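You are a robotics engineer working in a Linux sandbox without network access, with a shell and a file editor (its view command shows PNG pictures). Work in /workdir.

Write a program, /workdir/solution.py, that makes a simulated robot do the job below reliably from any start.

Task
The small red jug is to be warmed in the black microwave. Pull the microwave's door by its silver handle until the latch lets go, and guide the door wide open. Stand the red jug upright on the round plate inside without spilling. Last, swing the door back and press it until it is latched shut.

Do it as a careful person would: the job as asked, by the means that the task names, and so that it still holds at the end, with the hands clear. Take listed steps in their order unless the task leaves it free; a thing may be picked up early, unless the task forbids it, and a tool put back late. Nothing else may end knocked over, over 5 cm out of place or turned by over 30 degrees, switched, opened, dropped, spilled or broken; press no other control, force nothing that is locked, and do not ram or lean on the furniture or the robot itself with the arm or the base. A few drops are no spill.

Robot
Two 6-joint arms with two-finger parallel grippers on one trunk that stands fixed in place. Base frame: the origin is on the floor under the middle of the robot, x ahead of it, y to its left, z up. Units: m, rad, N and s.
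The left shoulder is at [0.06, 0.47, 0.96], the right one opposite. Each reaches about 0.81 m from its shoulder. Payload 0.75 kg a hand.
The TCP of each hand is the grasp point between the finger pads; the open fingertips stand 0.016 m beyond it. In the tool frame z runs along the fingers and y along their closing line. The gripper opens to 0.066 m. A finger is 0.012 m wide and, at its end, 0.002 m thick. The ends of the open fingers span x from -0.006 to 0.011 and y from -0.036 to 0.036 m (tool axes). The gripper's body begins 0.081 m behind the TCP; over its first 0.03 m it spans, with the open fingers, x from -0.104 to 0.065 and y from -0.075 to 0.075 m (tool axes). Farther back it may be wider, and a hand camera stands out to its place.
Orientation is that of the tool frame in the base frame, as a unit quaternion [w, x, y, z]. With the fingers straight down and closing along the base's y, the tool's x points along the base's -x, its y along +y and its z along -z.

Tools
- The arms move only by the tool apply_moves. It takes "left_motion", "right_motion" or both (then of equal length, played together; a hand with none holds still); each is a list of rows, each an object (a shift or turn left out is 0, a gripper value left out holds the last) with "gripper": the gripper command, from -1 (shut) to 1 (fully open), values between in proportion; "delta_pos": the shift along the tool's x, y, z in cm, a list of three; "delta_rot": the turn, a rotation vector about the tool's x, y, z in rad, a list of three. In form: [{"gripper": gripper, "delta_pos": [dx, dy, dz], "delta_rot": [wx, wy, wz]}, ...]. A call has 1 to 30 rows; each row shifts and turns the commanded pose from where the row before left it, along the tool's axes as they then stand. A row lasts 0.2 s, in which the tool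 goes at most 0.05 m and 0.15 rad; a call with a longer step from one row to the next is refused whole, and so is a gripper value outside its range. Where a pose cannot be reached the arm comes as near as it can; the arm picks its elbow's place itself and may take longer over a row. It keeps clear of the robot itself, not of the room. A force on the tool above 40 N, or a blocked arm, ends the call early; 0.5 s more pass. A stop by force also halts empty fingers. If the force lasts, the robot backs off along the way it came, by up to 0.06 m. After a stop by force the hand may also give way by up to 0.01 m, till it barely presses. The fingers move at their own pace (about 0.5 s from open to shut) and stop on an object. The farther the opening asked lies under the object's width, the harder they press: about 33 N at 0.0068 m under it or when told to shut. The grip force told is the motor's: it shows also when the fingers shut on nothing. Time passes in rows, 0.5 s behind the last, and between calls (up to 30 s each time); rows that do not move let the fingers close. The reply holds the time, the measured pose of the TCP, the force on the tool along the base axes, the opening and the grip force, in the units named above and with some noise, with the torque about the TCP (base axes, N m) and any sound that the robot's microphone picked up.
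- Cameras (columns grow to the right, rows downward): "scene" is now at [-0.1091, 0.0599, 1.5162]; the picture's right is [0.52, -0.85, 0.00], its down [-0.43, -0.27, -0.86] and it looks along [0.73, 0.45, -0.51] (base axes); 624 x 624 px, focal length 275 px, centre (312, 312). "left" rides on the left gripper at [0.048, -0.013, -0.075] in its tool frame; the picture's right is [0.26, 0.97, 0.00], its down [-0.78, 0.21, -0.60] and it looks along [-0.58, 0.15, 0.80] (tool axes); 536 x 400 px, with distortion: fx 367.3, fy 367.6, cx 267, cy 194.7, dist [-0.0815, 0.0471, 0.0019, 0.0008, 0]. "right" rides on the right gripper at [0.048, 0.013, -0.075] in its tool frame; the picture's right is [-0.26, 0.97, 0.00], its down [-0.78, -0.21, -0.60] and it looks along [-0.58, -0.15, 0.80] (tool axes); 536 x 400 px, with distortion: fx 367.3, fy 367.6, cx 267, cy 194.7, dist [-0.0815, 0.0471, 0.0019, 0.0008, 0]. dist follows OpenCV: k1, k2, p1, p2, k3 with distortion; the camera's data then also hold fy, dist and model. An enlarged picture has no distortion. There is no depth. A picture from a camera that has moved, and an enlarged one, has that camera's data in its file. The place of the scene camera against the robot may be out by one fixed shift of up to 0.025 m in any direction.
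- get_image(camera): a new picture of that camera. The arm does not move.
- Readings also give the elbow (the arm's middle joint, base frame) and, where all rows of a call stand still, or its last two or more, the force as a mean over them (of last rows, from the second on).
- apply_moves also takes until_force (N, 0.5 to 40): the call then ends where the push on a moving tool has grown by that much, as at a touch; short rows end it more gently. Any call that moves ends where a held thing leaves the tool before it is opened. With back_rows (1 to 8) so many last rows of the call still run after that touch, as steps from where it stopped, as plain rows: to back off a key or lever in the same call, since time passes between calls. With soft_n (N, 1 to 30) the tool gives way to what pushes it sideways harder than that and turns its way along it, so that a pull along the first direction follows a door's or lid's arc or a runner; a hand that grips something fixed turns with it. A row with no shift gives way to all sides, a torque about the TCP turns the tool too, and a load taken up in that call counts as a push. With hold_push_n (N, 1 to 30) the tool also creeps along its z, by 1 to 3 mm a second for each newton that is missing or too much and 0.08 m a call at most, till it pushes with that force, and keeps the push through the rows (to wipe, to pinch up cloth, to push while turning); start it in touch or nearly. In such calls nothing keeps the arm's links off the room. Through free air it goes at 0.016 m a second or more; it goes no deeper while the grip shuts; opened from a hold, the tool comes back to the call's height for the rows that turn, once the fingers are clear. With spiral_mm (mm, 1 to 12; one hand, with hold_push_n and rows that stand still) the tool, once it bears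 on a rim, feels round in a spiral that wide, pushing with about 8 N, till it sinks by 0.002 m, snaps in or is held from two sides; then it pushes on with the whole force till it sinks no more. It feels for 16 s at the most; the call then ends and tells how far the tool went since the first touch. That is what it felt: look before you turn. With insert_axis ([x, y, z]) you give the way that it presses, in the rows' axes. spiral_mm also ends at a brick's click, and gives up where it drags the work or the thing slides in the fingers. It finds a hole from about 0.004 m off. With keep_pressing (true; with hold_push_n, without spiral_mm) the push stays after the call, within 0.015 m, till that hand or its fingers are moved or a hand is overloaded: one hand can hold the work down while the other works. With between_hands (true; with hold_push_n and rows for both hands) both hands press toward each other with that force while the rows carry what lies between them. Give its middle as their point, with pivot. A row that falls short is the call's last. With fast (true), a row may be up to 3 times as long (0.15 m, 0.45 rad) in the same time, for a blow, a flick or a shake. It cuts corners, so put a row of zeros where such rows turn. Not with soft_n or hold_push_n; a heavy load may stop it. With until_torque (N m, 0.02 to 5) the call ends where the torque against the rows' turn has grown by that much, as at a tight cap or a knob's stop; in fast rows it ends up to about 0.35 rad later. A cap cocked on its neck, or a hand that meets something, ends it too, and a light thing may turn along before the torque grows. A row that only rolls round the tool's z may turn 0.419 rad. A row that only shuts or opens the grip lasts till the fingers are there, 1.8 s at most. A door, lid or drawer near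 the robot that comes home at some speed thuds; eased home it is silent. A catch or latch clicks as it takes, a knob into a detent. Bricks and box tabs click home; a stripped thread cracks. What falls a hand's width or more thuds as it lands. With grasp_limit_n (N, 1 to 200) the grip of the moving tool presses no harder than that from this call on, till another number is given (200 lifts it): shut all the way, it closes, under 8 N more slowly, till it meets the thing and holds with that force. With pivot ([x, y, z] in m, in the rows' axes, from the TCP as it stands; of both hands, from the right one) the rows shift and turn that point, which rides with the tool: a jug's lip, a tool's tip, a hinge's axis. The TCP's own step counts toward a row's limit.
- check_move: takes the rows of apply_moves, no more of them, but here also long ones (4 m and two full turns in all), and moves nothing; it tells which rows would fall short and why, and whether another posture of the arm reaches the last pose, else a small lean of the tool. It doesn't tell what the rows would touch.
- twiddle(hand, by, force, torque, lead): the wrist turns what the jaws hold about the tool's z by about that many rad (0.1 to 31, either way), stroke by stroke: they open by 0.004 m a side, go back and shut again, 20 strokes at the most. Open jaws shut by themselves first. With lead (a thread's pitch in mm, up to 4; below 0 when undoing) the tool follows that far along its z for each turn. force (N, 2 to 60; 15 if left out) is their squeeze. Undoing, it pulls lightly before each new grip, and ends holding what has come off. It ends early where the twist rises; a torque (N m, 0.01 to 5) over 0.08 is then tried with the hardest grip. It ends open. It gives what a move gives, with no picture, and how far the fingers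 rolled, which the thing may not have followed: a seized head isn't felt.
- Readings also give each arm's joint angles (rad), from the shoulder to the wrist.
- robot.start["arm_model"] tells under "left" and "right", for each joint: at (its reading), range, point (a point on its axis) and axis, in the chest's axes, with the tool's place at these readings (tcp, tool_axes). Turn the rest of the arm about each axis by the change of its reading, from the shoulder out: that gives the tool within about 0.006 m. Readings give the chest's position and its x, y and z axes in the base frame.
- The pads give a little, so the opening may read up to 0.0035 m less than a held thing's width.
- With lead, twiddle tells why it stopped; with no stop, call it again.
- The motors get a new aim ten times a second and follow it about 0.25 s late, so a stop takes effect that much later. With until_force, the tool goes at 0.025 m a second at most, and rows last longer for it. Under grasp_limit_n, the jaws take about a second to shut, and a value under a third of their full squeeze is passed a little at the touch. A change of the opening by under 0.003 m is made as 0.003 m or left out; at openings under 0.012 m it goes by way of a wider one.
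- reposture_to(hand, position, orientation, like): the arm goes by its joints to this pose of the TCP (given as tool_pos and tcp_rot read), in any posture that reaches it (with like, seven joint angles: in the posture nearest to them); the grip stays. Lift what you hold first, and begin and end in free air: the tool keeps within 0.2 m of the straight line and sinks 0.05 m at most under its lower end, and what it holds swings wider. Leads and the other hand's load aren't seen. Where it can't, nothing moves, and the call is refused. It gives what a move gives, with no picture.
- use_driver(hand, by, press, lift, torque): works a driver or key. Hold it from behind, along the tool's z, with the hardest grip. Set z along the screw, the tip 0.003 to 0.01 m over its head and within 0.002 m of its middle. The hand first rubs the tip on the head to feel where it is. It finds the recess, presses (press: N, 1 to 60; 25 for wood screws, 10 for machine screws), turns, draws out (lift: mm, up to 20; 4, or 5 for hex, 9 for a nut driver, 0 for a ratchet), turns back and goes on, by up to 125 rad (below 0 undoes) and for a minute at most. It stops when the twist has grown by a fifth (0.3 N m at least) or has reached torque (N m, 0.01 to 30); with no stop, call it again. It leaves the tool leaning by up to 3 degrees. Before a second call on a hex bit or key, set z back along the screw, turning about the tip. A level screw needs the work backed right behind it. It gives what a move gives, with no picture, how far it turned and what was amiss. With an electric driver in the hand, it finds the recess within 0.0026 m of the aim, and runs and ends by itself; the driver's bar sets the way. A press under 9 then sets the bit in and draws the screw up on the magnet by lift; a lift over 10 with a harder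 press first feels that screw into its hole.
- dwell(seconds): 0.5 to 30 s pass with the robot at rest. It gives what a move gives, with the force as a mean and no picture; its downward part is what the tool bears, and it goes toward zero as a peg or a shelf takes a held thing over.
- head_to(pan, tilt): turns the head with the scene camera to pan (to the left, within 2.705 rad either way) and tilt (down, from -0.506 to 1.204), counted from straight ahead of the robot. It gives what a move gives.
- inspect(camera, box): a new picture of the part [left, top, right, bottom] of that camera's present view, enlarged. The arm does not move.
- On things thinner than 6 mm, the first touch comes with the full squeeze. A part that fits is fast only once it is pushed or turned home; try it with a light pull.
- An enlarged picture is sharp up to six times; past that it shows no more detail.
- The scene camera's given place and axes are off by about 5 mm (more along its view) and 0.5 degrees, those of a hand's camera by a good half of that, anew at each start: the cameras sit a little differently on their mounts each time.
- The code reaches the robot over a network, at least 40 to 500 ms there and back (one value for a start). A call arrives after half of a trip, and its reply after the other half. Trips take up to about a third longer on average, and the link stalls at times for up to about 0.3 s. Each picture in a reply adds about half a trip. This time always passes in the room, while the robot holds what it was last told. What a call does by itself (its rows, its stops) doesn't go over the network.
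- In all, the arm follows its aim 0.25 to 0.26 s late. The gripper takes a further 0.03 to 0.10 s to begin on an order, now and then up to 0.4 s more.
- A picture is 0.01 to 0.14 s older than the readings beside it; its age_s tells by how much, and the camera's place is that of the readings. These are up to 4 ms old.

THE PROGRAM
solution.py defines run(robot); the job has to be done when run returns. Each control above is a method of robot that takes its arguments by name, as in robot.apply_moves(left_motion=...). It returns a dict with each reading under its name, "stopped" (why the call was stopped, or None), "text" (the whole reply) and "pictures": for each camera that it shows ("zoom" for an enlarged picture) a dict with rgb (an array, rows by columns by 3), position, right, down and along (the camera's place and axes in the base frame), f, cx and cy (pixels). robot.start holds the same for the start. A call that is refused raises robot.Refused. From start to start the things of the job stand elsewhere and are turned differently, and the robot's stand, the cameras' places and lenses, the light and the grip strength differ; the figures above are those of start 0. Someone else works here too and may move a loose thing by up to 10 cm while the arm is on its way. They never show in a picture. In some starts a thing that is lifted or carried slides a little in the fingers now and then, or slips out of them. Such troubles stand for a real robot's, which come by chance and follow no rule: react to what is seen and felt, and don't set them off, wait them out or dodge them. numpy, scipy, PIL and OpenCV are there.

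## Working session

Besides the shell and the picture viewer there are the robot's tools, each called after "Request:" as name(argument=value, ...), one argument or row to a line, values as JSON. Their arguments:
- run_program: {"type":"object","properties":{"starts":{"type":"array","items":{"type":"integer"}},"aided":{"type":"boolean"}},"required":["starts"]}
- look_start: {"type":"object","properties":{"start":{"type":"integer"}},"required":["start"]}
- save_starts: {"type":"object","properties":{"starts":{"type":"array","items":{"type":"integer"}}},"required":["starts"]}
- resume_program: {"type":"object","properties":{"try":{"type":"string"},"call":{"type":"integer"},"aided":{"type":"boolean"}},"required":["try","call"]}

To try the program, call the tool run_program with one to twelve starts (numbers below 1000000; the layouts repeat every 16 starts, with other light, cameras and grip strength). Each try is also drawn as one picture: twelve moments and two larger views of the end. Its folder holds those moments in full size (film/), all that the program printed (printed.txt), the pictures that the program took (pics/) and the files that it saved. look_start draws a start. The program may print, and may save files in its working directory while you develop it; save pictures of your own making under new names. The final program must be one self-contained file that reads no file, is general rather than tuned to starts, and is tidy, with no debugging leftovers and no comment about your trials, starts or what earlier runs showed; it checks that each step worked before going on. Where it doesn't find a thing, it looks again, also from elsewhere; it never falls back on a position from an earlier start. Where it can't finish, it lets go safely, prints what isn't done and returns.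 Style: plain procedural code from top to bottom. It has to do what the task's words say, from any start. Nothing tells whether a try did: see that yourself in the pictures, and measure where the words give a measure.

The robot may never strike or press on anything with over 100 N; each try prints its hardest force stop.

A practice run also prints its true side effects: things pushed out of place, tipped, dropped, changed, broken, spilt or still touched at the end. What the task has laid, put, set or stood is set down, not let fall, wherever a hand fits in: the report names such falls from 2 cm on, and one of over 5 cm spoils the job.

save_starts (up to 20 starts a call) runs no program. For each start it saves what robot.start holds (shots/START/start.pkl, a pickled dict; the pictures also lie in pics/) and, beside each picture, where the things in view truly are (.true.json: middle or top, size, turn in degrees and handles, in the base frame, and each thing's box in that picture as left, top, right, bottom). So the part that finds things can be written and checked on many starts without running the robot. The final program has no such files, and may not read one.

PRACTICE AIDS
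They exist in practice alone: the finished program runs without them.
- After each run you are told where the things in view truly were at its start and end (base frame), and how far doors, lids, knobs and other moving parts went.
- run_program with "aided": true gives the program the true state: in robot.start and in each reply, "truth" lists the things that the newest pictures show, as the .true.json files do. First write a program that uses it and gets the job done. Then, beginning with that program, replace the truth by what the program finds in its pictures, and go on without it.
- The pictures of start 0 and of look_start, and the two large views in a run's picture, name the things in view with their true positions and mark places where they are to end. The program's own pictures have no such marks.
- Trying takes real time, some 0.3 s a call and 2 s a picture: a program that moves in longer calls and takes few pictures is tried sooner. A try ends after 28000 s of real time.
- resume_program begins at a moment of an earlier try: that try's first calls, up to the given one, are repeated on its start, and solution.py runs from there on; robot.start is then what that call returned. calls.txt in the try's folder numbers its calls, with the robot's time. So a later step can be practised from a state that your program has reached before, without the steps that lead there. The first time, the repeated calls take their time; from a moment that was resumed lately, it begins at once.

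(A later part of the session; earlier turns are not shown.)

```bash
cd /workdir/dev/src; cat e_see.py f_oven.py g_door.py h_findjug.py
```

```text
# ---------------------------------------------------------------- pictures

def project(cam, points):
    d = np.asarray(points, float) - cam['position']
    depth = np.maximum(d @ cam['along'], 1e-3)
    x, y = d @ cam['right'] / depth, d @ cam['down'] / depth
    if 'dist' in cam:
        k1, k2, p1, p2, _ = cam['dist']
        r2 = np.minimum(x * x + y * y, 2.0)
        gain = 1 + k1 * r2 + k2 * r2 * r2
        x, y = (x * gain + 2 * p1 * x * y + p2 * (r2 + 2 * x * x),
                y * gain + 2 * p2 * x * y + p1 * (r2 + 2 * y * y))
    return np.stack([cam['cx'] + cam['f'] * x, cam['cy'] + cam.get('fy', cam['f']) * y], -1)


def point_at(cam, pixel, height):
    ray = cam['along'] + ((pixel[0] - cam['cx']) * cam['right'] + (pixel[1] - cam['cy']) * cam['down']) / cam['f']
    return cam['position'] + ray * (height - cam['position'][2]) / ray[2]


def carried(cam, shift, turn):
    axes = {key: turn @ cam[key] for key in ('right', 'down', 'along')}
    return {**cam, **axes, 'position': turn @ cam['position'] + shift}


def nudged(cam, change):
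    turn = Rotation.from_rotvec(change[3:]).as_matrix()
    return carried(cam, cam['position'] - turn @ cam['position'] + change[:3], turn)


def relative(cam, pose):
    return carried(cam, -pose[0] @ pose[1], pose[1].T)


def frame_between(cam, same):
    """The shift and turn that carry a camera to where the other one is."""
    turn = sum(np.outer(same[key], cam[key]) for key in ('right', 'down', 'along'))
    return same['position'] - turn @ cam['position'], turn


def hand_picture():
    """A picture of the hand's camera, with the joint readings it was taken at and its true place."""
    cam = job.robot.get_image(camera=job.hand)['pictures'][job.hand]
    q = joints_for(frame_between(job.mount, cam), read_joints(), job.read_shoulder, True)
    return {**cam, 'q': q, **carried(job.lens, *pose_of(q + job.offsets)), 'rgb': cam['rgb']}


def scene_zoom(cam, point, half):
    """The scene camera's enlarged picture round a point, which is given in cam's frame."""
    u, v = np.clip(project(cam, point), half, np.array(cam['rgb'].shape[1::-1]) - half).astype(int).tolist()
    return job.robot.inspect(camera='scene', box=[u - half, v - half, u + half, v + half])['pictures']['zoom']


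def oven_zoom(point, half):
    return carried(scene_zoom(job.scene, point, half), *job.scene_frame)


def flat_view(cam, centre, across, down, half_size):
    """The picture of a plane, one pixel for each step across and down. Also, what of it is in view."""
    a, b = np.meshgrid(*(np.arange(-half, half + 1) for half in half_size))
    pixels = (project(cam, centre + a[..., None] * across + b[..., None] * down) - 0.5).astype(np.float32)
    inside = np.all((pixels > 0) & (pixels < np.array(cam['rgb'].shape[1::-1]) - 1), axis=2)
    return cv2.remap(cam['rgb'], pixels, None, cv2.INTER_LINEAR, None, cv2.BORDER_REPLICATE), inside


def peak(score):
    """The best score, and its place from the middle to a fraction of a pixel."""
    row, col = np.unravel_index(np.argmax(score), score.shape)
    if not (0 < row < score.shape[0] - 1 and 0 < col < score.shape[1] - 1):
        return -1.0, np.zeros(2)
    near = np.array([score[row, col - 1:col + 2], score[row - 1:row + 2, col]])
    fraction = 0.5 * (near[:, 0] - near[:, 2]) / np.minimum(near @ [1, -2, 1], -1e-9)
    return score[row, col], fraction + [col - score.shape[1] // 2, row - score.shape[0] // 2]


def edge_directions(picture):
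    smooth = cv2.GaussianBlur(picture.astype(np.float32), (0, 0), 1.0)
    gx, gy = (np.atleast_3d(cv2.Sobel(smooth, -1, *order)) / 8 for order in ((1, 0), (0, 1)))
    strength = (gx * gx + gy * gy).mean(2, keepdims=True)
    return np.dstack([(gx * gx - gy * gy).mean(2), (2 * gx * gy).mean(2)]) / (strength + 4)


def find_outline(cam, outline, centre, across, down, reach, turns=(0.0,)):
    """Where a line drawing (in mm, along across and down) fits the edges best: score, place, turn."""
    half = np.abs(outline).max(0).astype(int) * 2 + 4
    stencil = np.zeros((*(2 * half[::-1] + 1), 2), np.float32)
    for start, end in zip(2 * outline + half, 2 * outline[1:] + half):
        angle = 2 * np.arctan2(*(end - start)[::-1])
        cv2.line(stencil, np.rint(start).astype(int), np.rint(end).astype(int), (-np.cos(angle), -np.sin(angle)))
    length = np.linalg.norm(stencil, axis=2).sum()
    stencil, found = cv2.GaussianBlur(stencil, (0, 0), 1.0), []
    for turn in turns:
        steps = 0.0005 * about('z', -turn)[:2, :2] @ [across, down]
        picture, inside = flat_view(cam, centre, *steps, half + 2 * np.array(reach))
        score, at = peak(cv2.matchTemplate(edge_directions(picture) * inside[..., None], stencil, cv2.TM_CCORR))
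        found.append((score / length, centre + at @ steps, turn))
    return max(found, key=lambda fit: fit[0])


# ---------------------------------------------------------------- where the oven and the hand truly are

MARKS = {'clock': np.array([0, -0.4297, 1.1091]), 'time': np.array([0, -0.4312, 1.0684]),
         'keys': np.array([0, -0.4308, 0.9302]), 'logo': np.array([0, -0.1794, 0.8972])}
# Places of the TCP with yaw, pitch and roll in degrees, from which the hand's camera sees the lettering.
VIEWS = [(-0.23, -0.43, 1.02, 5, 35, 0), (-0.28, -0.36, 1.04, -10, 45, 0), (-0.16, -0.18, 1.08, -50, 60, 0),
         (-0.14, -0.54, 0.97, 40, 30, 0), (-0.2, -0.54, 1.21, 15, 25, -80), (-0.16, -0.35, 1.04, -30, 45, 0),
         (-0.14, -0.44, 1.1, 5, 60, 0), (-0.14, -0.35, 0.93, -40, 10, 0), (-0.2, -0.34, 1.13, 5, 70, 40),
         (-0.24, -0.16, 1.04, 10, 15, 80), (-0.23, -0.44, 0.98, 35, 30, 40), (-0.12, -0.44, 1.06, 45, 30, 40),
         (-0.23, -0.33, 0.93, -45, 25, -40)]
# How far off the six joints, the shoulder's place and the camera's mount are likely to be.
LIKELY = np.r_[np.radians([3, 0.4, 0.5, 2, 1.5, 1.5]), 0.015, 0.015, 0.002, [0.004] * 3, [0.005] * 3]


def lettering(name):
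    """The look of a mark on the oven's front, a pixel to the millimetre."""
    half_w, half_h = {'clock': (36, 15), 'time': (18, 10), 'keys': (38, 9), 'logo': (40, 11)}[name]
    x, y = np.meshgrid(np.arange(-half_w, half_w + 1.0), np.arange(-half_h, half_h + 1.0))

    def bar(at, w, h):
        return np.clip(w + 0.5 - abs(x - at), 0, 1) * np.clip(h + 0.5 - abs(y), 0, 1)

    zeros = sum((np.hypot((x - at) / 7.5, y / 11) < 1) * (np.hypot((x - at) / 3, y / 7.5) > 1) for at in (-22, 7, 23))
    ink = {'clock': zeros + bar(-7.5, 2, 8) * (abs(y) > 2), 'time': bar(0, 9.5, 3),
           'keys': bar(-22, 6.5, 2) + bar(22, 9, 2.5), 'logo': bar(0, 32, 4)}[name]
    return cv2.GaussianBlur(ink.astype(np.float32), (0, 0), 1.2)


def find_mark(cam, name, reach):
    """The pixel at which a mark shows, or None."""
    ink = lettering(name)
    half = np.array(ink.shape[::-1]) // 2
    picture, _ = flat_view(cam, MARKS[name], -0.001 * Y, -0.001 * Z, half + reach)
    white = cv2.GaussianBlur(picture.min(2).astype(np.float32), (0, 0), 1.2)
    grain = np.random.default_rng(0).normal(0, 2, white.shape).astype(np.float32)
    score, at = peak(cv2.matchTemplate(white + grain, ink, cv2.TM_CCOEFF_NORMED))
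    place = MARKS[name] - 0.001 * np.array([0, *at])
    whole = flat_view(cam, place, -0.001 * Y, -0.001 * Z, half - 3)[1].all()
    return project(cam, place) if whole and score > (0.85 if name == 'logo' else 0.75) else None


def mark_misses(cam, seen):
    places = np.array([MARKS[name] for name in seen])
    grain = np.hypot(0.0005 * cam['f'] / np.linalg.norm(places - cam['position'], axis=1), 0.4)
    return ((project(cam, places) - list(seen.values())) / grain[:, None]).ravel()


def find_marks(cam, likely):
    """The marks that a picture shows, the camera's place as they tell it, and how badly they agree."""
    fitted, seen, cost = cam, {}, np.inf
    for name, reach in (('clock', 70), ('time', 7), ('keys', 25), ('logo', 35), *((name, 4) for name in MARKS)):
        seen[name] = find_mark(fitted, name, reach)
        if seen[name] is None:
            del seen[name]
        if 'clock' not in seen:
            return {}, cam, np.inf
        fit = least_squares(lambda x: np.r_[mark_misses(nudged(cam, x * likely), seen), x], np.zeros(6))
        fitted, cost = nudged(cam, fit.x * likely), fit.cost
    return seen, fitted, cost


def spot_oven(scene):
    """The shift and turn from the scene camera's given frame to the oven's, found by its lit clock."""
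    red, green, blue = cv2.split(scene['rgb'].astype(np.float32))
    dark_round = cv2.blur((scene['rgb'].max(2) < 110).astype(np.float32), (31, 31))
    glow = cv2.GaussianBlur(np.maximum(np.minimum(green, blue) - red, 0) * (blue > 150), (0, 0), 4) * dark_round ** 2
    for _ in range(3):
        pixel = cv2.minMaxLoc(glow)[3]
        cv2.circle(glow, pixel, 30, 0, -1)
        clock = point_at(scene, pixel, MARKS['clock'][2])
        zoom, fits = scene_zoom(scene, clock - 0.08 * Z, 125), []
        for yaw in np.arctan2(clock[1], clock[0]) + np.arange(-50, 51, 10) * DEG:
            cam = carried(zoom, MARKS['clock'] - about('z', -yaw) @ clock, about('z', -yaw))
            seen, fitted, cost = find_marks(cam, np.array([0.1, 0.1, 0.012, 0.008, 0.008, 0.15]))
            if len(seen) >= 3 and 'logo' in seen and cost < 25:
                fits.append((cost - 25 * len(seen), frame_between(zoom, fitted)))
        if fits:
            return min(fits, key=lambda fit: fit[0])[1]
    return None


def take_arm(hand):
    job.hand = hand
    job.read_shoulder = np.array([0.06, 0.47 if hand == 'left' else -0.47, 0.96])
    job.shoulder, job.offsets, job.trim = job.read_shoulder, np.zeros(6), np.zeros((2, 6))
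    job.lens = job.mount = relative({**job.robot.start['pictures'][hand], 'rgb': None}, read_pose(job.robot.start))
    start_afresh()


def find_oven():
    """Fold both arms out of the view, find the oven and take the arm that is nearer to it."""
    for hand, waist in (('left', 1.2), ('right', -1.2)):
        take_arm(hand)
        folded = np.array([waist, -0.4, 1.3, 0, 1.9, 0])
        follow(joint_ramp(job.q, np.r_[job.q[0], folded[1:]], folded), 0.04, 0.066)
    pan, tilt = job.reply['head pan, tilt']
    for turn, nod in ((0, 0), (0.25, 0.1), (-0.25, 0.1), (0.9, 0), (-0.9, 0)):
        job.robot.head_to(pan=pan + turn, tilt=tilt + nod)
        scene = job.robot.get_image(camera='scene')['pictures']['scene']
        job.scene_frame = spot_oven(scene)
        if job.scene_frame is not None:
            break
    require(job.scene_frame is not None, "the microwave wasn't found")
    shift, turn = job.scene_frame
    job.scene = carried(scene, shift, turn)
    take_arm('left' if (MARKS['logo'] - shift) @ turn[:, 1] > 0 else 'right')
    job.offsets[0] = np.arctan2(turn[1, 0], turn[0, 0])
    job.base_axes = about('z', job.offsets[0])
    job.shoulder = np.r_[(turn @ job.read_shoulder + shift)[:2], job.read_shoulder[2]]
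    job.q += job.offsets


def find_fingertips(cam):
    """Pairs of the open fingers' tips, in the tool's axes, and the pixels at which they show."""
    cam, tips = {**job.mount, 'rgb': cam['rgb']}, []
    for side in (-1, 1):
        tip = np.array([0.0025, 0.033 * side, FINGERTIP])
        slant = abs(tip[1] - cam['position'][1]) / 0.065
        score, place, _ = find_outline(cam, np.array([[11, -2], [0.5, -5], [0, 5], [9 * slant, 14]]),
                                       tip, side * Y, -X, (10, 10))
        if score > 0.6:
            tips.append((tip, project(cam, place)))
    return tips


def calibrate():
    """Fit the errors of the joints and of the hand's camera to its views of the fingers and the oven."""
    first, views, tips, errors = np.r_[job.offsets, job.shoulder, np.zeros(6)], [], [], np.zeros(15)

    def misses(errors):
        offsets, shoulder, change = np.split(first + errors * LIKELY, [6, 9])
        lens = nudged(job.mount, change)
        return np.concatenate([mark_misses(carried(lens, *pose_of(q + offsets, shoulder)), seen) for q, seen in views]
                              + [(project(lens, tip) - pixel) / 1.2 for tip, pixel in tips] + [errors])

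    for *place, yaw, pitch, roll in VIEWS:
        pose = np.array(place), facing(yaw * DEG, pitch * DEG, roll * DEG)
        q = solve(pose)
        if len(views) == 6 or q is None or abs(q[4]) < 0.35 or abs(q[3]) > 1.25 or clearance(q) < 0.04:
            continue
        follow(route(q), 0.04)
        cam = hand_picture()
        seen, _, cost = find_marks(cam, np.array([0.015] * 3 + [0.04] * 3))
        trace('view', place, list(seen), cost, cam=cam, seen=seen)
        if len(seen) < 2 or cost > 15:
            continue
        views.append((cam['q'], seen))
        errors = adopt(first, least_squares(misses, errors).x)
    require(len(views) >= 3, "the hand's camera didn't see the microwave's front")
    for yaw, pitch in ((0, 20), (-20, 15), (20, 25)):
        yaw = bearing([0.3, -0.3]) + yaw * DEG
        place = job.shoulder + 0.45 * heading(yaw) + 0.36 * Z
        travel((place, facing(yaw, pitch * DEG)))
        cam = hand_picture()
        tips += find_fingertips(cam)
        trace('tips', len(tips), cam=cam)
        if len({tip[1] for tip, _ in tips}) == 2:
            break
    fit = least_squares(misses, errors, loss='soft_l1', f_scale=2)
    adopt(first, fit.x)
    trace('calibrated', fit.cost, np.degrees(fit.x[:6] * LIKELY[:6]), job.shoulder, fit.x[9:] * LIKELY[9:], fit.fun.round(1))
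    require(len(tips) >= 2 and fit.cost < 100, "the pictures of the hand's camera don't agree")


def adopt(first, errors):
    offsets, job.shoulder, change = np.split(first + errors * LIKELY, [6, 9])
    job.q, job.offsets, job.lens = job.q + offsets - job.offsets, offsets, nudged(job.mount, change)
    return errors


# ---------------------------------------------------------------- the door

HANDLE, HANDLE_WIDTH = np.array([-0.038, -0.347, 1.04]), (0.007, 0.02)


def handle_pose(angle, swing=None):
    """The hand on the handle. It may roll round the bar, from one slant to the door to another."""
    wide, pitch, first, last = swing or job.swing
    return about('z', -angle) @ HANDLE, facing(first + (last - first) * angle / wide - angle, pitch)


def door_arc(start, end):
    return [handle_pose(angle) for angle in np.linspace(start, end, int(abs(end - start) / (3 * DEG)) + 2)]


def swing_is_free(swing):
    q = solve(backed(handle_pose(0, swing), 0.05))
    for angle in np.linspace(0, swing[0], 13):
        path = None if q is None else joint_path(q, [handle_pose(angle, swing)])
        if path is None or abs(path[-1][4]) < 0.3 or clearance(path[-1], 0.012, DOOR[:1], angle) < 0.003:
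            return False
        q = path[-1]
    return joint_path(q, [backed(handle_pose(swing[0], swing), 0.05)]) is not None


def plan_swing():
    slants = sorted(((first, last) for first in range(-30, 41, 10) for last in range(first, 101, 10)),
                    key=lambda pair: abs(pair[0] - 20) + abs(pair[1] - 40))
    for wide in (92, 86, 80):
        for pitch in (45, 30, 15):
            for first, last in slants:
                swing = tuple(np.radians([wide, pitch, first, last]))
                if swing_is_free(swing):
                    return swing
    require(False, "the arm can't follow the door")


def take_handle():
    pose = handle_pose(job.door)
    travel(backed(pose, 0.05), 0.045)
    caught = settle(0.003) and reach(pose, pace=0.012) and shut_on(*HANDLE_WIDTH)
    trace('handle', job.door / DEG, width(), true_pose()[0] - pose[0])
    return caught


def leave_handle():
    if holds(*HANDLE_WIDTH):
        job.door = max(door_angle(), 0.0)
    glide(backed(let_go(0.035), 0.055), pace=0.012)


def door_angle():
    place = true_pose()[0]
    return wrap(np.arctan2(HANDLE[1], HANDLE[0]) - np.arctan2(place[1], place[0]))


def open_door():
    """Pull the handle till the latch lets go, more briskly where it is stiff, and guide the door open."""
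    job.swing = plan_swing()
    trace('swing', np.degrees(job.swing))
    for pace in (0.005, 0.01, 0.015, 0.015):
        if take_handle():
            if job.door < 3 * DEG:
                glide(*door_arc(job.door, 10 * DEG), pace=pace)
                trace('pulled', door_angle() / DEG, width(), job.heard, job.reply[job.hand + '_ft_force'])
            if holds(*HANDLE_WIDTH) and door_angle() > 3 * DEG:
                glide(*door_arc(max(door_angle(), 10 * DEG), job.swing[0]), pace=0.018)
            trace('swung', door_angle() / DEG, width(), job.heard, job.reply[job.hand + '_ft_force'], true_pose()[0] - handle_pose(door_angle())[0])
        leave_handle()
        if job.door > job.swing[0] - 5 * DEG:
            return
    require(False, "the door didn't open")


def shut_door():
    """Swing the door back and press it till its latch clicks, with a run-up where it is stiff."""
    for pace, depths in ((0.004, np.arange(0, 0.03, 0.004)), (0.01, [0.02]), (0.015, [0.03])):
        job.heard = ''
        if take_handle():
            glide(*door_arc(job.door, 7 * DEG), pace=0.018)
            for depth in depths:
                arc = door_arc(7 * DEG, 0) if depth == depths[0] else []
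                free = glide(*arc, moved(handle_pose(0), depth * X), pace=pace)
                trace('press', depth, door_angle() / DEG, width(), job.heard, job.reply[job.hand + '_ft_force'])
                if 'click' in job.heard or not free:
                    break
        leave_handle()
        if 'click' in job.heard and job.door < 2 * DEG:
            return
    require(False, "the door didn't latch")


# ---------------------------------------------------------------- seeing the jug

JUG_RADIUS, JUG_HEIGHT = 0.026, 0.065
# The middle line of its handle: how far out from the jug's axis, and how high.
JUG_HANDLE = np.array([[0.025, 0.056], [0.049, 0.056], [0.057, 0.052], [0.06, 0.044], [0.06, 0.032],
                       [0.057, 0.024], [0.049, 0.0205], [0.025, 0.0205]])


def jug_edges():
    """Points of the red body's outline with outward normals, along a view, across it and up."""
    edges = [[0, side * np.interp(z, [0, 0.025], [0.0235, JUG_RADIUS]), z, 0, side, 0]
             for side in (-1, 1) for z in np.linspace(0.004, 0.05, 12)]
    for angle in np.linspace(-1, 1, 7):
        edges.append([*(-0.0235 * heading(angle)), 0, 0, -1])
        edges.append([*(-JUG_RADIUS * heading(angle) + 0.062 * Z), 0, 0, 1])
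    return np.hsplit(np.array(edges), 2)


def redness(picture):
    red, green, _ = cv2.split(picture.astype(np.float32))
    return np.clip((red - green) / (red + green + 40) / 0.25, 0, 1)


def view_axes(cam, feet):
    ray = (feet - cam['position']) * [1, 1, 0]
    far = np.linalg.norm(ray, axis=-1, keepdims=True)
    across = np.cross(Z, ray / far) / np.sqrt(1 - np.minimum(JUG_RADIUS / far, 0.8) ** 2)
    return np.stack([ray / far, across, np.broadcast_to(Z, ray.shape)], -2)


def fit_jug(cam, guess, reach):
    """The middle of the jug's foot, within reach of the guess and at its height; None if it isn't there."""
    points, normals = jug_edges()
    layers = np.dstack([redness(cam['rgb']), cam['rgb'].astype(np.float32) / 255])
    scale = cam['f'] / np.linalg.norm(guess - cam['position'])
    for step in (0.005, 0.002, 0.0006)[reach < 0.02:]:
        shifts = np.mgrid[-3 * reach:3 * reach:2 * step, -reach:reach:step, 0:1].reshape(3, -1).T
        feet = guess + shifts[np.hypot(*shifts.T[:2]) < max(reach, 0.02)] @ view_axes(cam, guess)
        smooth = cv2.GaussianBlur(layers, (0, 0), max(0.6 * step * scale, 0.8))
        pixels = np.array([project(cam, feet[:, None] + (points + side * step * normals) @ view_axes(cam, feet)) - 0.5
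                           for side in (-1, 1)], np.float32)
        inner, outer = (cv2.remap(smooth, spots, None, cv2.INTER_LINEAR) for spots in pixels)
        shown = np.all((pixels > 0) & (pixels < np.array(smooth.shape[1::-1]) - 1), axis=(0, 3))
        weight = shown / np.maximum(shown.sum(1, keepdims=True), len(points) / 2)
        score = ((inner - outer)[..., 0] * weight).sum(1)
        if step == 0.002 and score.max() < 0.25:
            return None
        if step < 0.005:
            score = 0.3 * score + (np.sqrt(np.linalg.norm((inner - outer)[..., 1:], axis=2)) * weight).sum(1)
        guess, reach = feet[score.argmax()], 3 * step
    return guess


def body_points(foot, margin):
    return np.array([foot + (JUG_RADIUS + margin) * heading(angle) + z * Z
                     for angle in np.arange(24) * 15 * DEG for z in (0, 0.062 + 3 * margin)])


def handle_scores(cam, foot, yaws):
    """For each yaw, how much red beside the body the handle would explain."""
    along, across, _ = view_axes(cam, foot)
    middle, far = foot + 0.035 * Z, (foot - cam['position']) @ along
    picture, inside = flat_view(cam, middle, 0.0005 * across, -0.0005 * Z, (160, 110))

    def drawn(points):
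        rays = points - cam['position']
        flat = cam['position'] + rays * far / (rays @ along)[:, None] - middle
        return np.rint(np.c_[flat @ across, -flat[:, 2]] / 0.0005 + [160, 110]).astype(np.int32)

    gain = (redness(picture) - 0.45) * inside
    cv2.fillConvexPoly(gain, cv2.convexHull(drawn(body_points(foot, 0.0015))), 0)
    scores = []
    for yaw in yaws:
        line = drawn(foot + JUG_HANDLE @ [heading(yaw), Z])
        thickness = int(19 * far / (far + 0.05 * heading(yaw) @ along))
        scores.append(gain[cv2.polylines(np.zeros(gain.shape, np.uint8), [line], False, 1, thickness) > 0].sum())
    return np.array(scores) / 1000


def jug_likeness(foot, yaw):
    """How well, from 0 to 1, the red in the hand's picture covers a jug that stands there."""
    cam, handle = hand_picture(), foot + JUG_HANDLE @ [heading(yaw), Z]
    scale = cam['f'] / ((handle.mean(0) - cam['position']) @ cam['along'])
    shape = np.zeros(cam['rgb'].shape[:2], np.uint8)
    cv2.fillConvexPoly(shape, cv2.convexHull(project(cam, body_points(foot, 0.0)).astype(np.int32)), 1)
    cv2.polylines(shape, [project(cam, handle).astype(np.int32)], False, 1, int(0.0095 * scale))
    red = (redness(cam['rgb']) > 0.5) & (cv2.distanceTransform(1 - shape, cv2.DIST_L2, 3) < 0.025 * scale)
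    trace('like', (red & shape).sum() / max((red | shape).sum(), 1), cam=cam, foot=foot, yaw=yaw)
    return (red & shape).sum() / max((red | shape).sum(), 1)


def in_sight(foot):
    """Whether the arm keeps out of the scene camera's view of a jug that stands there."""
    centres, radii = balls(job.q, 0.066)
    ray, offsets = foot + 0.03 * Z - job.scene['position'], centres - job.scene['position']
    share = offsets @ ray / (ray @ ray)
    return np.all(np.linalg.norm(offsets - np.outer(share, ray), axis=1) > radii + 0.045 * share)


def find_jug():
    """The scene camera's picture of the oven's top, and the foot of the jug on it."""
    middle = np.array([0.17, -0.26, OVEN_TOP])
    half = int(0.32 * job.scene['f'] / np.linalg.norm(middle - job.scene['position']))
    outward = 1 if job.hand == 'left' else -1
    for aside in (0.0, 0.3, 0.7, -0.7):
        if aside:
            travel(in_plane(job.shoulder + 0.3 * heading(bearing(middle) + outward * aside) + 0.32 * Z, 24 * DEG))
        cam = oven_zoom(middle + 0.03 * Z, half)
        foot = fit_jug(cam, middle, 0.27)
        trace('jug', foot, foot is not None and in_sight(foot), cam=cam)
        if foot is not None and in_sight(foot):
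            job.jug_box = [foot - [0.07, 0.07, 0.0], foot + [0.07, 0.07, JUG_HEIGHT]]
            return cam, foot
    require(False, "the jug wasn't found")


def jug_ahead(foot, leeway):
    """The hand's picture, and the foot set right to the side by it; None if the jug isn't within the leeway."""
    cam = hand_picture()
    seen, (along, across, _) = fit_jug(cam, foot, leeway), view_axes(cam, foot)
    far = (foot - cam['position']) @ along
    trace('ahead', None if seen is None else view_axes(cam, foot) @ (seen - foot), cam=cam, foot=foot)
    if seen is None or abs((seen - foot) @ across) > leeway or abs((seen - foot) @ along) > leeway + 0.06 * far:
        return cam, None
    return cam, foot + (seen - foot) @ across * across


def look_at_jug():
    """The jug's foot and the yaw of its handle, as both cameras see them."""
    for _ in range(4):
        scene, foot = find_jug()
        back = max(0.15, distance(foot) - 0.6)
        travel(in_plane(foot - back * heading(bearing(foot)) + 0.09 * Z, 28 * DEG), 0.066)
        cam, seen = jug_ahead(foot, 0.012)
        if seen is not None:
            yaws = np.arange(0, 360, 3) * DEG
            return seen, yaws[(handle_scores(scene, foot, yaws) + handle_scores(cam, seen, yaws)).argmax()]
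    require(False, "the jug wasn't seen by both cameras")
```

```bash
cd /workdir/dev/src; cat i_carry.py j_drawer.py k_spoon.py m_run.py x_log.py r4.py e14.py
```

```text
# ---------------------------------------------------------------- carrying the jug

# How high on the jug to grip, the pitch, and the angles of its handle to the fingers that this allows.
GRASPS = ((0.04, 21, ((0, 105), (157, 180))), (0.047, 15, ((0, 45), (157, 180))))
# It is carried with one finger through its handle and the other under its spout, both this far past its axis.
HOOK_HEIGHT, HOOK_PITCH, HOOK_DEPTH = 0.04, 21 * DEG, 0.008
JUG_WIDTH = 0.04, 0.058


def lifted(pose):
    return moved(backed(pose, 0.008), 0.01 * Z)


def raised(pose):
    """The pose at the height for carrying, drawn back only as far as the arm's reach asks for."""
    top = moved(pose, 0.03 * Z)
    while span(top) > 0.595:
        top = moved(top, -0.002 * heading(bearing(top[0])))
    return top


def can_grasp(pose):
    q = solve(lifted(pose))
    path = None if q is None else joint_path(q, [pose, backed(pose, 0.1)])
    if path is None or any(clearance(q, jug=False) < 0.0 for q in path[::4]):
        return False
    return abs(q[3]) < 0.1 or min(q[4] for q in path) > 0.25


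def hook_pose(foot, yaw):
    return backed((foot + HOOK_HEIGHT * Z, facing(yaw, HOOK_PITCH)), -HOOK_DEPTH)


def plan_hook(foot, yaw):
    """The hand's pose with a finger through the handle; None if the arm can't take it."""
    side = np.copysign(1, wrap(yaw - bearing(foot)))
    for angle in (85, 80, 90, 76, 94):
        pose = hook_pose(foot, yaw - side * angle * DEG)
        if abs(wrap(yaw - side * angle * DEG - bearing(foot))) < 42 * DEG and span(pose) < 0.595 and can_grasp(pose):
            return pose
    return None


def plan_turn(foot, yaw):
    """A grasp on the jug's body, and the pose that leaves it near the oven's edge with its handle to the side."""
    goal = foot - max(foot[0] - 0.072, 0.0) / np.cos(bearing(foot)) * heading(bearing(foot))
    goal[1] = np.clip(goal[1], -0.42, -0.08)
    found, turns = [], np.arange(-42, 43, 3)
    for height, pitch, spans in GRASPS:
        starts, ends = ([(turn, (at + height * Z, facing(bearing(at) + turn * DEG, pitch * DEG))) for turn in turns]
                        for at in (foot, goal))
        ends = [(turn, pose) for turn, pose in ends if span(pose) < 0.595 and can_grasp(pose)]
        for turn, pose in starts:
            angle = wrap(yaw - bearing(foot) - turn * DEG) / DEG
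            if any(low <= abs(angle) <= high for low, high in spans) and can_grasp(pose):
                hindrance = np.interp(abs(angle), [20, 45, 105, 157, 175], [0, 10, 40, 25, 10]) + 21 - pitch
                for last, end in ends:
                    left_over = abs(abs(wrap((angle + last) * DEG)) / DEG - 85)
                    found.append((hindrance + 0.01 * (turn ** 2 + last ** 2) + 0.03 * left_over ** 2, pose, end))
    return min(found, key=lambda plan: plan[0])[1:] if found else None


def grip_jug(foot, yaw, pose, likeness):
    """Grip the jug. False, with the hand open and clear, if it has moved or wasn't caught."""
    travel(backed(pose, 0.11), 0.066)
    settle(0.003)
    if jug_likeness(foot, yaw) < likeness:
        return False
    reach(backed(pose, 0.05), pace=0.015)
    if jug_likeness(foot, yaw) > likeness and glide(pose, pace=0.008):
        settle()
        trace('at jug', true_pose()[0] - pose[0], cam=hand_picture())
        hold([foot + 0.055 * Z, foot + 0.045 * heading(yaw) + 0.055 * Z], [0.03, 0.022])
        if shut_on(*JUG_WIDTH):
            return True
    leave_jug()
    return False


def leave_jug():
    glide(backed(let_go(0.066), 0.11), pace=0.01)


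def turn_jug(pose, end):
    """Shift and turn the gripped jug just above the oven's top, and let go of it."""
    if carry([moved(lifted(pose), -0.004 * Z), moved(end, 0.006 * Z)], 0.01):
        touch_down(end, 0.003)
    trace('turned', width(), true_pose()[0] - end[0], cam=hand_picture())
    leave_jug()


def plan_carry(pose):
    """A spot on the plate, the way to the oven's mouth and the way in; None if there is no free way."""
    start, low = raised(pose)[0], PLATE[2] + pose[0][2] - OVEN_TOP + 0.014
    drawn = start - 0.06 * heading(bearing(start))
    middle = PLATE - 0.025 * heading(bearing(PLATE))
    for shift in sorted(np.mgrid[-0.04:0.001:0.02, -0.06:0.061:0.02, 0:1].reshape(3, -1).T, key=np.linalg.norm):
        end = np.r_[(middle + shift)[:2], low]
        for side in PLATE[1] + np.array([0, 0.03, -0.03, 0.06, -0.06]):
            mouth, inner = np.array([-0.075, side, low + 0.02]), end - 0.075 * heading(bearing(end))
            to_mouth = [lifted(pose), raised(pose), in_plane(drawn, HOOK_PITCH)]
            to_mouth += plane_line([drawn, np.r_[mouth[:2], start[2]], mouth], HOOK_PITCH)
            way_in = plane_line([mouth, inner - 0.04 * heading(bearing(end)) + 0.008 * Z, inner, end], HOOK_PITCH)
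            path = joint_path(job.q, to_mouth + way_in)
            if path is not None and all(clearance(q, 0.052, jug=False) > 0.009 for q in path[:16:-3]):
                return middle + shift, to_mouth, way_in
    return None


def put_jug_in(pose):
    """Carry the gripped jug to the plate and stand it there. False if it had to go back to the pose, or was lost."""
    plan = plan_carry(pose)
    spot, to_mouth, way_in = plan or (None, [], [])
    trace('carry', spot, to_mouth[-1:])
    if plan and carry(to_mouth[:2], 0.006) and carry(to_mouth[1:], 0.018) and holds(*JUG_WIDTH):
        job.jug_box = NOWHERE
        settle(0.003)
        trace('mouth', width(), true_pose()[0] - to_mouth[-1][0], cam=hand_picture())
        if carry(way_in, 0.012) and holds(*JUG_WIDTH):
            trace('inside', width(), true_pose()[0] - way_in[-1][0], cam=hand_picture())
            touch_down(in_plane(spot + (pose[0][2] - OVEN_TOP) * Z, HOOK_PITCH), 0.012)
            rest = let_go(0.066)
            trace('released', true_pose()[0] - spot - (pose[0][2] - OVEN_TOP) * Z, cam=hand_picture())
            way_out = [step for step in way_in[::-1] if distance(step[0]) < distance(spot) - 0.074]
            glide(backed(rest, 0.035), way_out[0], pace=0.012)
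            foot = np.r_[backed(rest, HOOK_DEPTH)[0][:2], PLATE[2]]
            seen = any(jug_ahead(foot, leeway)[1] is not None for leeway in (0.018, 0.05))
            carry(way_out + to_mouth[-1:], 0.02)
            require(seen, "the jug isn't seen standing on the plate")
            return True
    if holds(*JUG_WIDTH) and plan:
        carry(way_in[::-1] + to_mouth[::-1], 0.012)
        touch_down(pose, 0.009)
    leave_jug()
    require(plan, 'the arm has no free way to the plate')
    return False


# ---------------------------------------------------------------- the cutlery drawer

SHUT_PULL, DRAWER_OUT = np.array([-0.084, -0.233, 0.744]), 0.235


def find_pull():
    """The middle of the brass pull of the drawer under the oven."""
    guess = SHUT_PULL - job.drawer * X
    bar = np.pad(np.full((15, 121), 1 / (15 * 121), np.float32), 10)
    for aside in (0.0, -0.8, 0.25):
        if aside:
            travel(in_plane(job.shoulder + 0.35 * heading(bearing(guess) + aside) + 0.35 * Z, 20 * DEG))
        picture, _ = flat_view(oven_zoom(guess, 70), guess, -0.001 * Y, -0.001 * X, (130, 90))
        red, _, blue = cv2.split(picture.astype(np.float32))
        brass = np.clip(4 * (red - blue) / (red + blue + 20), 0, 1)
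        score, at = peak(cv2.matchTemplate(brass, bar, cv2.TM_CCOEFF))
        trace('pull', score, at, picture=picture)
        if score > 0.3:
            return guess - 0.001 * np.array([at[1], at[0], 0])
    require(False, "the drawer's pull wasn't found")


def pull_pose(pull, out):
    """The hand on the pull, one finger behind it; it stands steeper the nearer the drawer comes."""
    place, axes = in_plane(np.r_[SHUT_PULL[0] - out, pull[1:]], (40 + 175 * out) * DEG)
    closing = np.cross(axes[:, 2], Y)
    closing /= -np.sign(closing @ axes[:, 0]) * np.linalg.norm(closing)
    return place, np.c_[np.cross(closing, axes[:, 2]), closing, axes[:, 2]]


def slide_drawer(out):
    """Take the drawer by its pull, ease it to that far out and let go."""
    for _ in range(3):
        pull = find_pull()
        job.drawer = SHUT_PULL[0] - pull[0]
        if abs(job.drawer - out) < (0.015 if out else 0.007):
            return
        pose = pull_pose(pull, job.drawer)
        travel(backed(pose, 0.14), 0.034)
        if reach(backed(pose, 0.03)) and reach(pose, pace=0.008) and shut_on(0.004, 0.016):
            trace('on pull', width(), true_pose()[0] - pose[0])
            glide(*[pull_pose(pull, stop) for stop in np.linspace(job.drawer, out, 13)[1:-1]])
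            for beyond in np.arange(0.004, 0.021, 0.004):
                before = true_pose()[0][0]
                free = glide(pull_pose(pull, out + (beyond if out else -beyond)), pace=0.005)
                job.drawer = SHUT_PULL[0] - true_pose()[0][0]
                trace('slid', beyond, job.drawer, width(), job.reply[job.hand + '_ft_force'], job.heard)
                if not free or (job.drawer > out - 0.004 if out else true_pose()[0][0] - before < 0.0012):
                    break
        glide(backed(let_go(0.03), 0.14), pace=0.015)
    require(False, "the drawer didn't slide")


# ---------------------------------------------------------------- a spoon, to draw the jug within reach

SPOON_LENGTH, SPOON_WIDTH, DRAWER_FLOOR = 0.194, (0.004, 0.016), 0.695
# Its outline from above, in mm from its middle.
SPOON = np.array([[-97, 6.5], *[[66 - 31 * np.cos(a), 19.5 * np.sin(a)] for a in np.linspace(0.13, 6.15, 19)],
                  [-97, -6.5], [-97, 6.5]])
# The two holds on its handle: how far from the end the fingertips are, and their pitch.
FROM_ABOVE, FROM_BEHIND = (0.074, 71 * DEG), (0.026, 16 * DEG)
# A spoon is given by the place of its handle's end, on what it lies on, and its yaw.
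# Here it lies beside the oven with its handle over the sideboard's edge.
SPOON_REST = np.array([-0.12, -0.473, COUNTER_TOP]), -26 * DEG
RAKE_PITCH, RAKE_HEIGHT, CROOK = 24 * DEG, 0.028, 0.11


def spoon_pose(spoon, depth, pitch):
    axes = facing(spoon[1], pitch)
    return spoon[0] + depth * heading(spoon[1]) - FINGERTIP * axes[:, 2], axes


def in_drawer(spoon):
    return spoon[0][2] < COUNTER_TOP - 0.05


def find_spoon(guess):
    """Look for a spoon near the guess with the hand's camera, from one place after another."""
    end, yaw = guess
    along, across, pitch = heading(yaw), heading(yaw + np.pi / 2), (108 if in_drawer(guess) else 78) * DEG
    for height, aside in ((0.13, 0.0), (0.11, 0.03), (0.11, -0.03)):
        axes = facing(yaw, pitch)
        travel((end + 0.08 * along + aside * across - height * facing(yaw, pitch - 35 * DEG)[:, 2] + 0.03 * Z, axes), 0.066)
        cam = hand_picture()
        score, middle, turn = find_outline(cam, SPOON, end + SPOON_LENGTH / 2 * along + 0.003 * Z, along, across,
                                           (25, 30), np.arange(-9, 9.1, 1.5) * DEG)
        found = middle - SPOON_LENGTH / 2 * heading(yaw + turn) - 0.003 * Z, yaw + turn
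        trace('spoon', score, found[0], found[1] / DEG, cam=cam)
        if score > 0.4:
            return found
    require(False, "no spoon was found")


def lift_spoon(spoon, pose):
    """Grip the spoon and lift it. False, with the hand open, if it wasn't caught or slipped out."""
    shut_on(*SPOON_WIDTH)
    trace('spoon gripped', width(), true_pose()[0] - pose[0], cam=hand_picture())
    hold([spoon[0] + far * heading(spoon[1]) + 0.012 * Z for far in (0.09, 0.13, 0.17)], [0.01, 0.01, 0.02])
    carry([moved(pose, 0.04 * Z)], 0.01)
    trace('spoon lifted', width(), cam=hand_picture())
    if holds(*SPOON_WIDTH):
        return True
    let_go(0.03)
    return False


def above(spoon):
    """The hand over a spoon: out of the drawer, or back from the oven's side."""
    shift = 0.17 * Z if in_drawer(spoon) else 0.04 * Z - 0.06 * heading(spoon[1])
    return moved(spoon_pose(spoon, *FROM_ABOVE), shift)


def way_out(spoon):
    """From a spoon's place in the drawer to above the drawer, turned so that its bowl clears the sideboard."""
    place, axes = spoon_pose(spoon, *FROM_ABOVE)
    return [(place + 0.045 * Z, axes), (place + 0.07 * Z - 0.005 * X, facing(-30 * DEG, FROM_ABOVE[1])),
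            (place + 0.11 * Z - 0.03 * X, facing(-40 * DEG, FROM_ABOVE[1])),
            (place + 0.2 * Z - 0.04 * X, facing(-40 * DEG, FROM_ABOVE[1]))]


def pick_spoon(spoon):
    """Take a spoon from above, looking for it anew after each miss. Gives where it lay."""
    for _ in range(4):
        pose = spoon_pose(spoon, *FROM_ABOVE)
        travel(above(spoon), 0.03)
        reach(moved(pose, 0.03 * Z), moved(pose, 0.012 * Z))
        touch_down(pose, 0.006)
        if lift_spoon(spoon, pose):
            return spoon
        glide(above(spoon))
        spoon = find_spoon(spoon)
    require(False, "the spoon couldn't be picked up")


def move_spoon(spoon, way, goal):
    """Carry the spoon along the way and lay it at the goal, or else where it lay."""
    arrived = carry(way, 0.015)
    if not arrived:
        carry(way[::-1], 0.015)
    trace('carried', width(), cam=hand_picture())
    held, end = holds(*SPOON_WIDTH), goal if arrived else spoon
    pose = spoon_pose(end, *FROM_ABOVE)
    reach(moved(pose, 0.03 * Z), moved(pose, 0.015 * Z), pace=0.012)
    touch_down(pose, 0.009)
    let_go(0.028)
    glide(moved(pose, 0.03 * Z), above(end))
    require(arrived and held, "the spoon didn't get to its place")


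def fetch_spoon():
    """Take a spoon from the drawer and lay it where it can be taken from behind."""
    slide_drawer(DRAWER_OUT)
    job.spoon_home = find_spoon((np.array([-job.drawer, -0.27, DRAWER_FLOOR]), 0.0))
    snapshot('drawer')
    spoon = pick_spoon(job.spoon_home)
    move_spoon(spoon, way_out(spoon) + [above(SPOON_REST)], SPOON_REST)
    job.spoon_out = True
    snapshot('staged')


def return_spoon():
    spoon = pick_spoon(find_spoon(SPOON_REST))
    move_spoon(spoon, [above(spoon)] + way_out(job.spoon_home)[::-1], job.spoon_home)
    snapshot('returned')


def rake_pose(angle, far, lift):
    """The hand with the crook between the spoon's bowl and stem at that bearing and distance."""
    place = job.shoulder * [1, 1, 0] + (far - CROOK) * heading(angle)
    height = OVEN_TOP + RAKE_HEIGHT + lift + FINGERTIP * np.sin(RAKE_PITCH)
    return in_plane(place + height * Z, RAKE_PITCH)


def plan_stroke(foot, yaws):
    """Poses that slide the spoon in beside the jug, sweep it inward with the jug in its crook and draw it out."""
    far, angle, strokes = distance(foot), bearing(foot), []
    wrist_height = rake_pose(0, 0.6, 0.008)[0][2] + HAND * np.sin(RAKE_PITCH) - job.shoulder[2]
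    longest = np.sqrt((LONGEST - 0.002) ** 2 - wrist_height ** 2) + HAND * np.cos(RAKE_PITCH) + CROOK
    first = min(far + 0.006, longest)
    wait = 1.5 * max(far + 0.006 - first, 0.0)
    for side in (1, -1):
        for last in np.arange(0.66, min(first, far) - 0.015, 0.005):
            swept = (wait + 1.75 * (first - last)) / ((first + last) / 2)
            end = job.shoulder + last * heading(angle + side * swept)
            if end[0] > 0.075 and -0.44 < end[1] < -0.06:
                handle = max(-side * 0.066 * np.sin(yaw - angle) for yaw in yaws)
                strokes.append((last, handle, side, swept))
                break
    require(strokes, 'there is no room to draw the jug nearer')
    last, handle, side, swept = min(strokes)
    lane = angle - side * (max(handle, JUG_RADIUS) + 0.042) / far
    touch = angle - side * 0.03 / far
    turns = np.linspace(wait / far, swept, 8)
    clear = touch + side * (swept - 0.06 / last)
    trace('stroke', far, first, last, side, swept / DEG, handle)
    return ([rake_pose(lane, min(first, far) - 0.16, 0.04), rake_pose(lane, first - 0.04, 0.015), rake_pose(lane, first, 0.008)],
            [rake_pose(touch, first, 0.003)]
            + [rake_pose(touch + side * turn, r, 0) for turn, r in zip(turns, np.linspace(first, last, 8))],
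            [rake_pose(clear, last + 0.015, 0.008), rake_pose(clear, last - 0.03, 0.1), rake_pose(clear, last - 0.12, 0.1)])


def behind(spoon, back, up):
    return moved(spoon_pose(spoon, *FROM_BEHIND), (up + 0.0015) * Z - back * heading(spoon[1]))


def take_rake():
    """Take the spoon from behind."""
    spoon = SPOON_REST
    for _ in range(4):
        spoon = find_spoon(spoon)
        travel(behind(spoon, 0.06, 0.03), 0.036)
        reach(behind(spoon, 0.04, 0.0), pace=0.01)
        glide(behind(spoon, 0.0, 0.0), pace=0.01)
        settle(0.001)
        caught = lift_spoon(spoon, behind(spoon, 0.0, 0.0))
        glide(behind(spoon, 0.15, 0.06), pace=0.012)
        if caught:
            snapshot('armed')
            return
    require(False, "the spoon couldn't be picked up")


def lay_rake():
    travel(behind(SPOON_REST, 0.15, 0.06))
    reach(behind(SPOON_REST, 0.0, 0.03), behind(SPOON_REST, 0.0, 0.004), pace=0.012)
    glide(behind(SPOON_REST, 0.0, 0.0), pace=0.004)
    trace('laid', width(), true_pose()[0] - behind(SPOON_REST, 0.0, 0.0)[0], cam=hand_picture())
    let_go(0.036)
    glide(behind(SPOON_REST, 0.04, 0.0), behind(SPOON_REST, 0.06, 0.03))
    snapshot('raked')


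def rake_jug():
    """Draw the jug nearer, stroke by stroke."""
    for _ in range(7):
        require(holds(*SPOON_WIDTH), 'the spoon was lost')
        cam, foot = find_jug()
        if distance(foot) < 0.685:
            return
        yaws = np.arange(0, 360, 6) * DEG
        scores = handle_scores(cam, foot, yaws)
        way_in, sweep, way_back = plan_stroke(foot, yaws[scores > scores.max() - 0.15])
        travel(way_in[0])
        settle(0.003)
        if jug_ahead(foot, 0.012)[1] is not None:
            if glide(*way_in[1:], pace=0.015):
                settle(0.002)
                trace('lane', true_pose()[0] - way_in[-1][0], cam=oven_zoom(foot, 60))
                carry(sweep, 0.008)
                trace('swept', true_pose()[0] - sweep[-1][0], cam=oven_zoom(foot, 100))
                carry(way_back, 0.015)
            else:
                carry(way_in[::-1], 0.015)


# ---------------------------------------------------------------- the job

def load_jug():
    for attempt in range(9):
        foot, yaw = look_at_jug()
        hook, likeness = plan_hook(foot, yaw), 0.65 - 0.02 * attempt
        turn = None if hook else plan_turn(foot, yaw)
        trace('plan', foot, yaw / DEG, distance(foot), hook and hook[1][:, 2], turn and (turn[0][1][:, 2], turn[1][0], turn[1][1][:, 2]))
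        if hook:
            if grip_jug(foot, yaw, hook, likeness) and put_jug_in(hook):
                snapshot('placed')
                return
        elif turn:
            if grip_jug(foot, yaw, turn[0], likeness):
                turn_jug(*turn)
                snapshot('turned')
        else:
            if not job.spoon_out:
                fetch_spoon()
            take_rake()
            try:
                rake_jug()
            finally:
                lay_rake()
    require(False, "the jug couldn't be picked up")


def withdraw():
    travel(in_plane(job.shoulder + 0.25 * heading(bearing(HANDLE)) + 0.3 * Z, 30 * DEG), 0.066)


def done(what, step, *values):
    """Do a step of the job, or tell why it isn't done."""
    try:
        step(*values)
    except (RuntimeError, job.robot.Refused) as trouble:
        print(f'Not done: {what} ({trouble}).')
        trace('FAILED', what, trouble)
        return False
    return True


def do_job(robot):
    job.robot, job.reply, job.heard = robot, robot.start, ''
    job.door, job.drawer, job.spoon_out, job.load = 0.0, 0.0, False, np.zeros((0, 4))
    job.jug_box = [[0.0, -0.489, OVEN_TOP], [0.36, 0.0, OVEN_TOP + JUG_HEIGHT]]
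    if not done('the whole job', find_oven):
        return
    trace('oven', job.shoulder, job.offsets, job.scene['position'])
    if done('the whole job', calibrate) and done('the whole job', open_door):
        snapshot('open')
        finish()
    done('drawing the hand back', withdraw)


def finish():
    loaded = done('standing the jug on the plate and latching the door', load_jug)
    if job.spoon_out:
        done('putting the spoon back', return_spoon)
    if job.drawer > 0.007:
        done('shutting the drawer', slide_drawer, 0.0)
    if loaded:
        done('latching the door', shut_door)


import pickle, base64, zlib
np.set_printoptions(precision=4, suppress=True, linewidth=250)
LOG = []
def trace(tag, *shown, **more):
    LOG.append(dict(tag=tag, shown=shown, clock=job.reply.get('clock'), truth=job.reply.get('truth'), **more))
    open('trace.txt', 'a').write(' '.join(['%.0f' % job.reply.get('clock', 0), tag] + [('%.4g' % s if isinstance(s, float) else str(s)) for s in shown]) + '\n')
def snapshot(tag):
    state = {k: v for k, v in vars(job).items() if k not in ('robot', 'reply')}
    state['scene'] = {**job.scene, 'rgb': np.zeros((624, 624, 0))}
    pickle.dump(state, open('state_%s.pkl' % tag, 'wb'))
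    trace('snapshot ' + tag)
def dump():
    for l in LOG:
        if 'cam' in l: l['cam'] = {**l['cam'], 'rgb': cv2.imencode('.jpg', l['cam']['rgb'], [1, 97])[1]}
    pickle.dump(LOG, open('log.pkl', 'wb'))
def begin(robot):
    job.robot, job.reply, job.heard = robot, robot.start, ''
    job.door, job.drawer, job.spoon_out, job.load = 0.0, 0.0, False, np.zeros((0, 4))
    job.jug_box = [[0.0, -0.489, OVEN_TOP], [0.36, 0.0, 1.22]]
def record():
    q = read_joints()
    LOG.append(dict(tag='move', clock=job.reply.get('clock'), w=width(), text=job.reply['text'][:300], goal=job.q - job.offsets, qm=q, qc=joints_for(job.aim, q, job.read_shoulder, True), F=job.reply[job.hand + '_ft_force'], M=job.reply.get(job.hand + '_moment'), shoulder=job.read_shoulder))
def width():
    return job.reply[job.hand + '_width'], job.reply[job.hand + '_grip_force']
def run(robot):
    try:
        do_job(robot)
    finally:
        dump()
def tell(tag):
    r = job.robot.get_image(camera='left')
    off = np.r_[job.shoulder[:2] - [.06, .47], 0]
    t = [((x['centre'] + off).round(3), x['yaw'], x['tilt'], x['foot_top_z']) for x in r['truth'] if 'spoon' in x['name'] and (abs(x['centre'][1] - job.spoon_y) < .025 or x['centre'][2] > .705)]
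    print(tag, round(job.reply['clock']), width(), (true_pose()[0] + FINGERTIP * true_pose()[1][:, 2]).round(3), job.stopped and job.stopped[:50], t, job.q[3:5].round(2))
    trace('tell', tag, cam=hand_picture())
def tips(x, y, z, pitch, yaw=0.0):
    axes = facing(yaw, pitch * DEG)
    return np.array([x, y, z]) - FINGERTIP * axes[:, 2], axes
def run(robot):
    restore(robot)
    try:
        start_afresh()
        spoon = job.spoon_home
        job.spoon_y = spoon[0][1] + 0.47 - job.shoulder[1]
        y, D = spoon[0][1], job.drawer
        pose = spoon_pose(spoon, *FROM_ABOVE)
        travel(above(spoon), 0.03)
        reach(moved(pose, 0.03 * Z), moved(pose, 0.012 * Z))
        touch_down(pose, 0.006)
        grip(0)
        tell('gripped')
        for x, z, p in ((.06, .745, 80), (.045, .79, 100), (.02, .812, 118), (-.006, .81, 131)):
            glide(tips(x - D, y, z, p), pace=0.012)
            tell((x, z, p))
        reach(tips(-.0126 - D, y, .8, 131), pace=0.005)
        tell('leaning')
        let_go(0.03)
        tell('let go')
        glide(tips(-.008 - D, y, .86, 131), tips(.0 - D, y, .89, 125))
        tell('clear')
        g = np.array([-.0463 - D, y, .839])
        glide(tips(g[0] + .04, y, g[2] + .07, 90), tips(g[0] + .03, y, g[2] + .025, 53), opening=0.034)
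        settle(0.003)
        tell('over')
        reach(tips(*g, 53), pace=0.008)
        tell('at')
        grip(0)
        tell('axial')
        glide(tips(g[0] + .01, y, g[2] + .05, 53), tips(g[0] + .05, y, g[2] + .2, 50))
        tell('up')
        snapshot('axial')
        def arc(rise):
            axes = facing(0.0, np.interp(rise, [0, 10, 20, 56], [100, 99, 90, 54]) * DEG)
            return np.array([.205 - D, y, DRAWER_FLOOR + .002]) - 0.183 * facing(0.0, rise * DEG)[:, 2] - 0.0003 * rise * X - 0.005 * axes[:, 2], axes
        glide(backed(arc(56), 0.1))
        for rise in (56, 45, 30, 15, 5):
            glide(arc(rise + 5), arc(rise), pace=0.01)
            tell(rise)
        touch_down(arc(2), 0.006)
        tell('down')
        rest = let_go(0.03)
        glide(moved(rest, 0.03 * Z), moved(rest, 0.17 * Z))
        tell('left')
    finally:
        dump()
```

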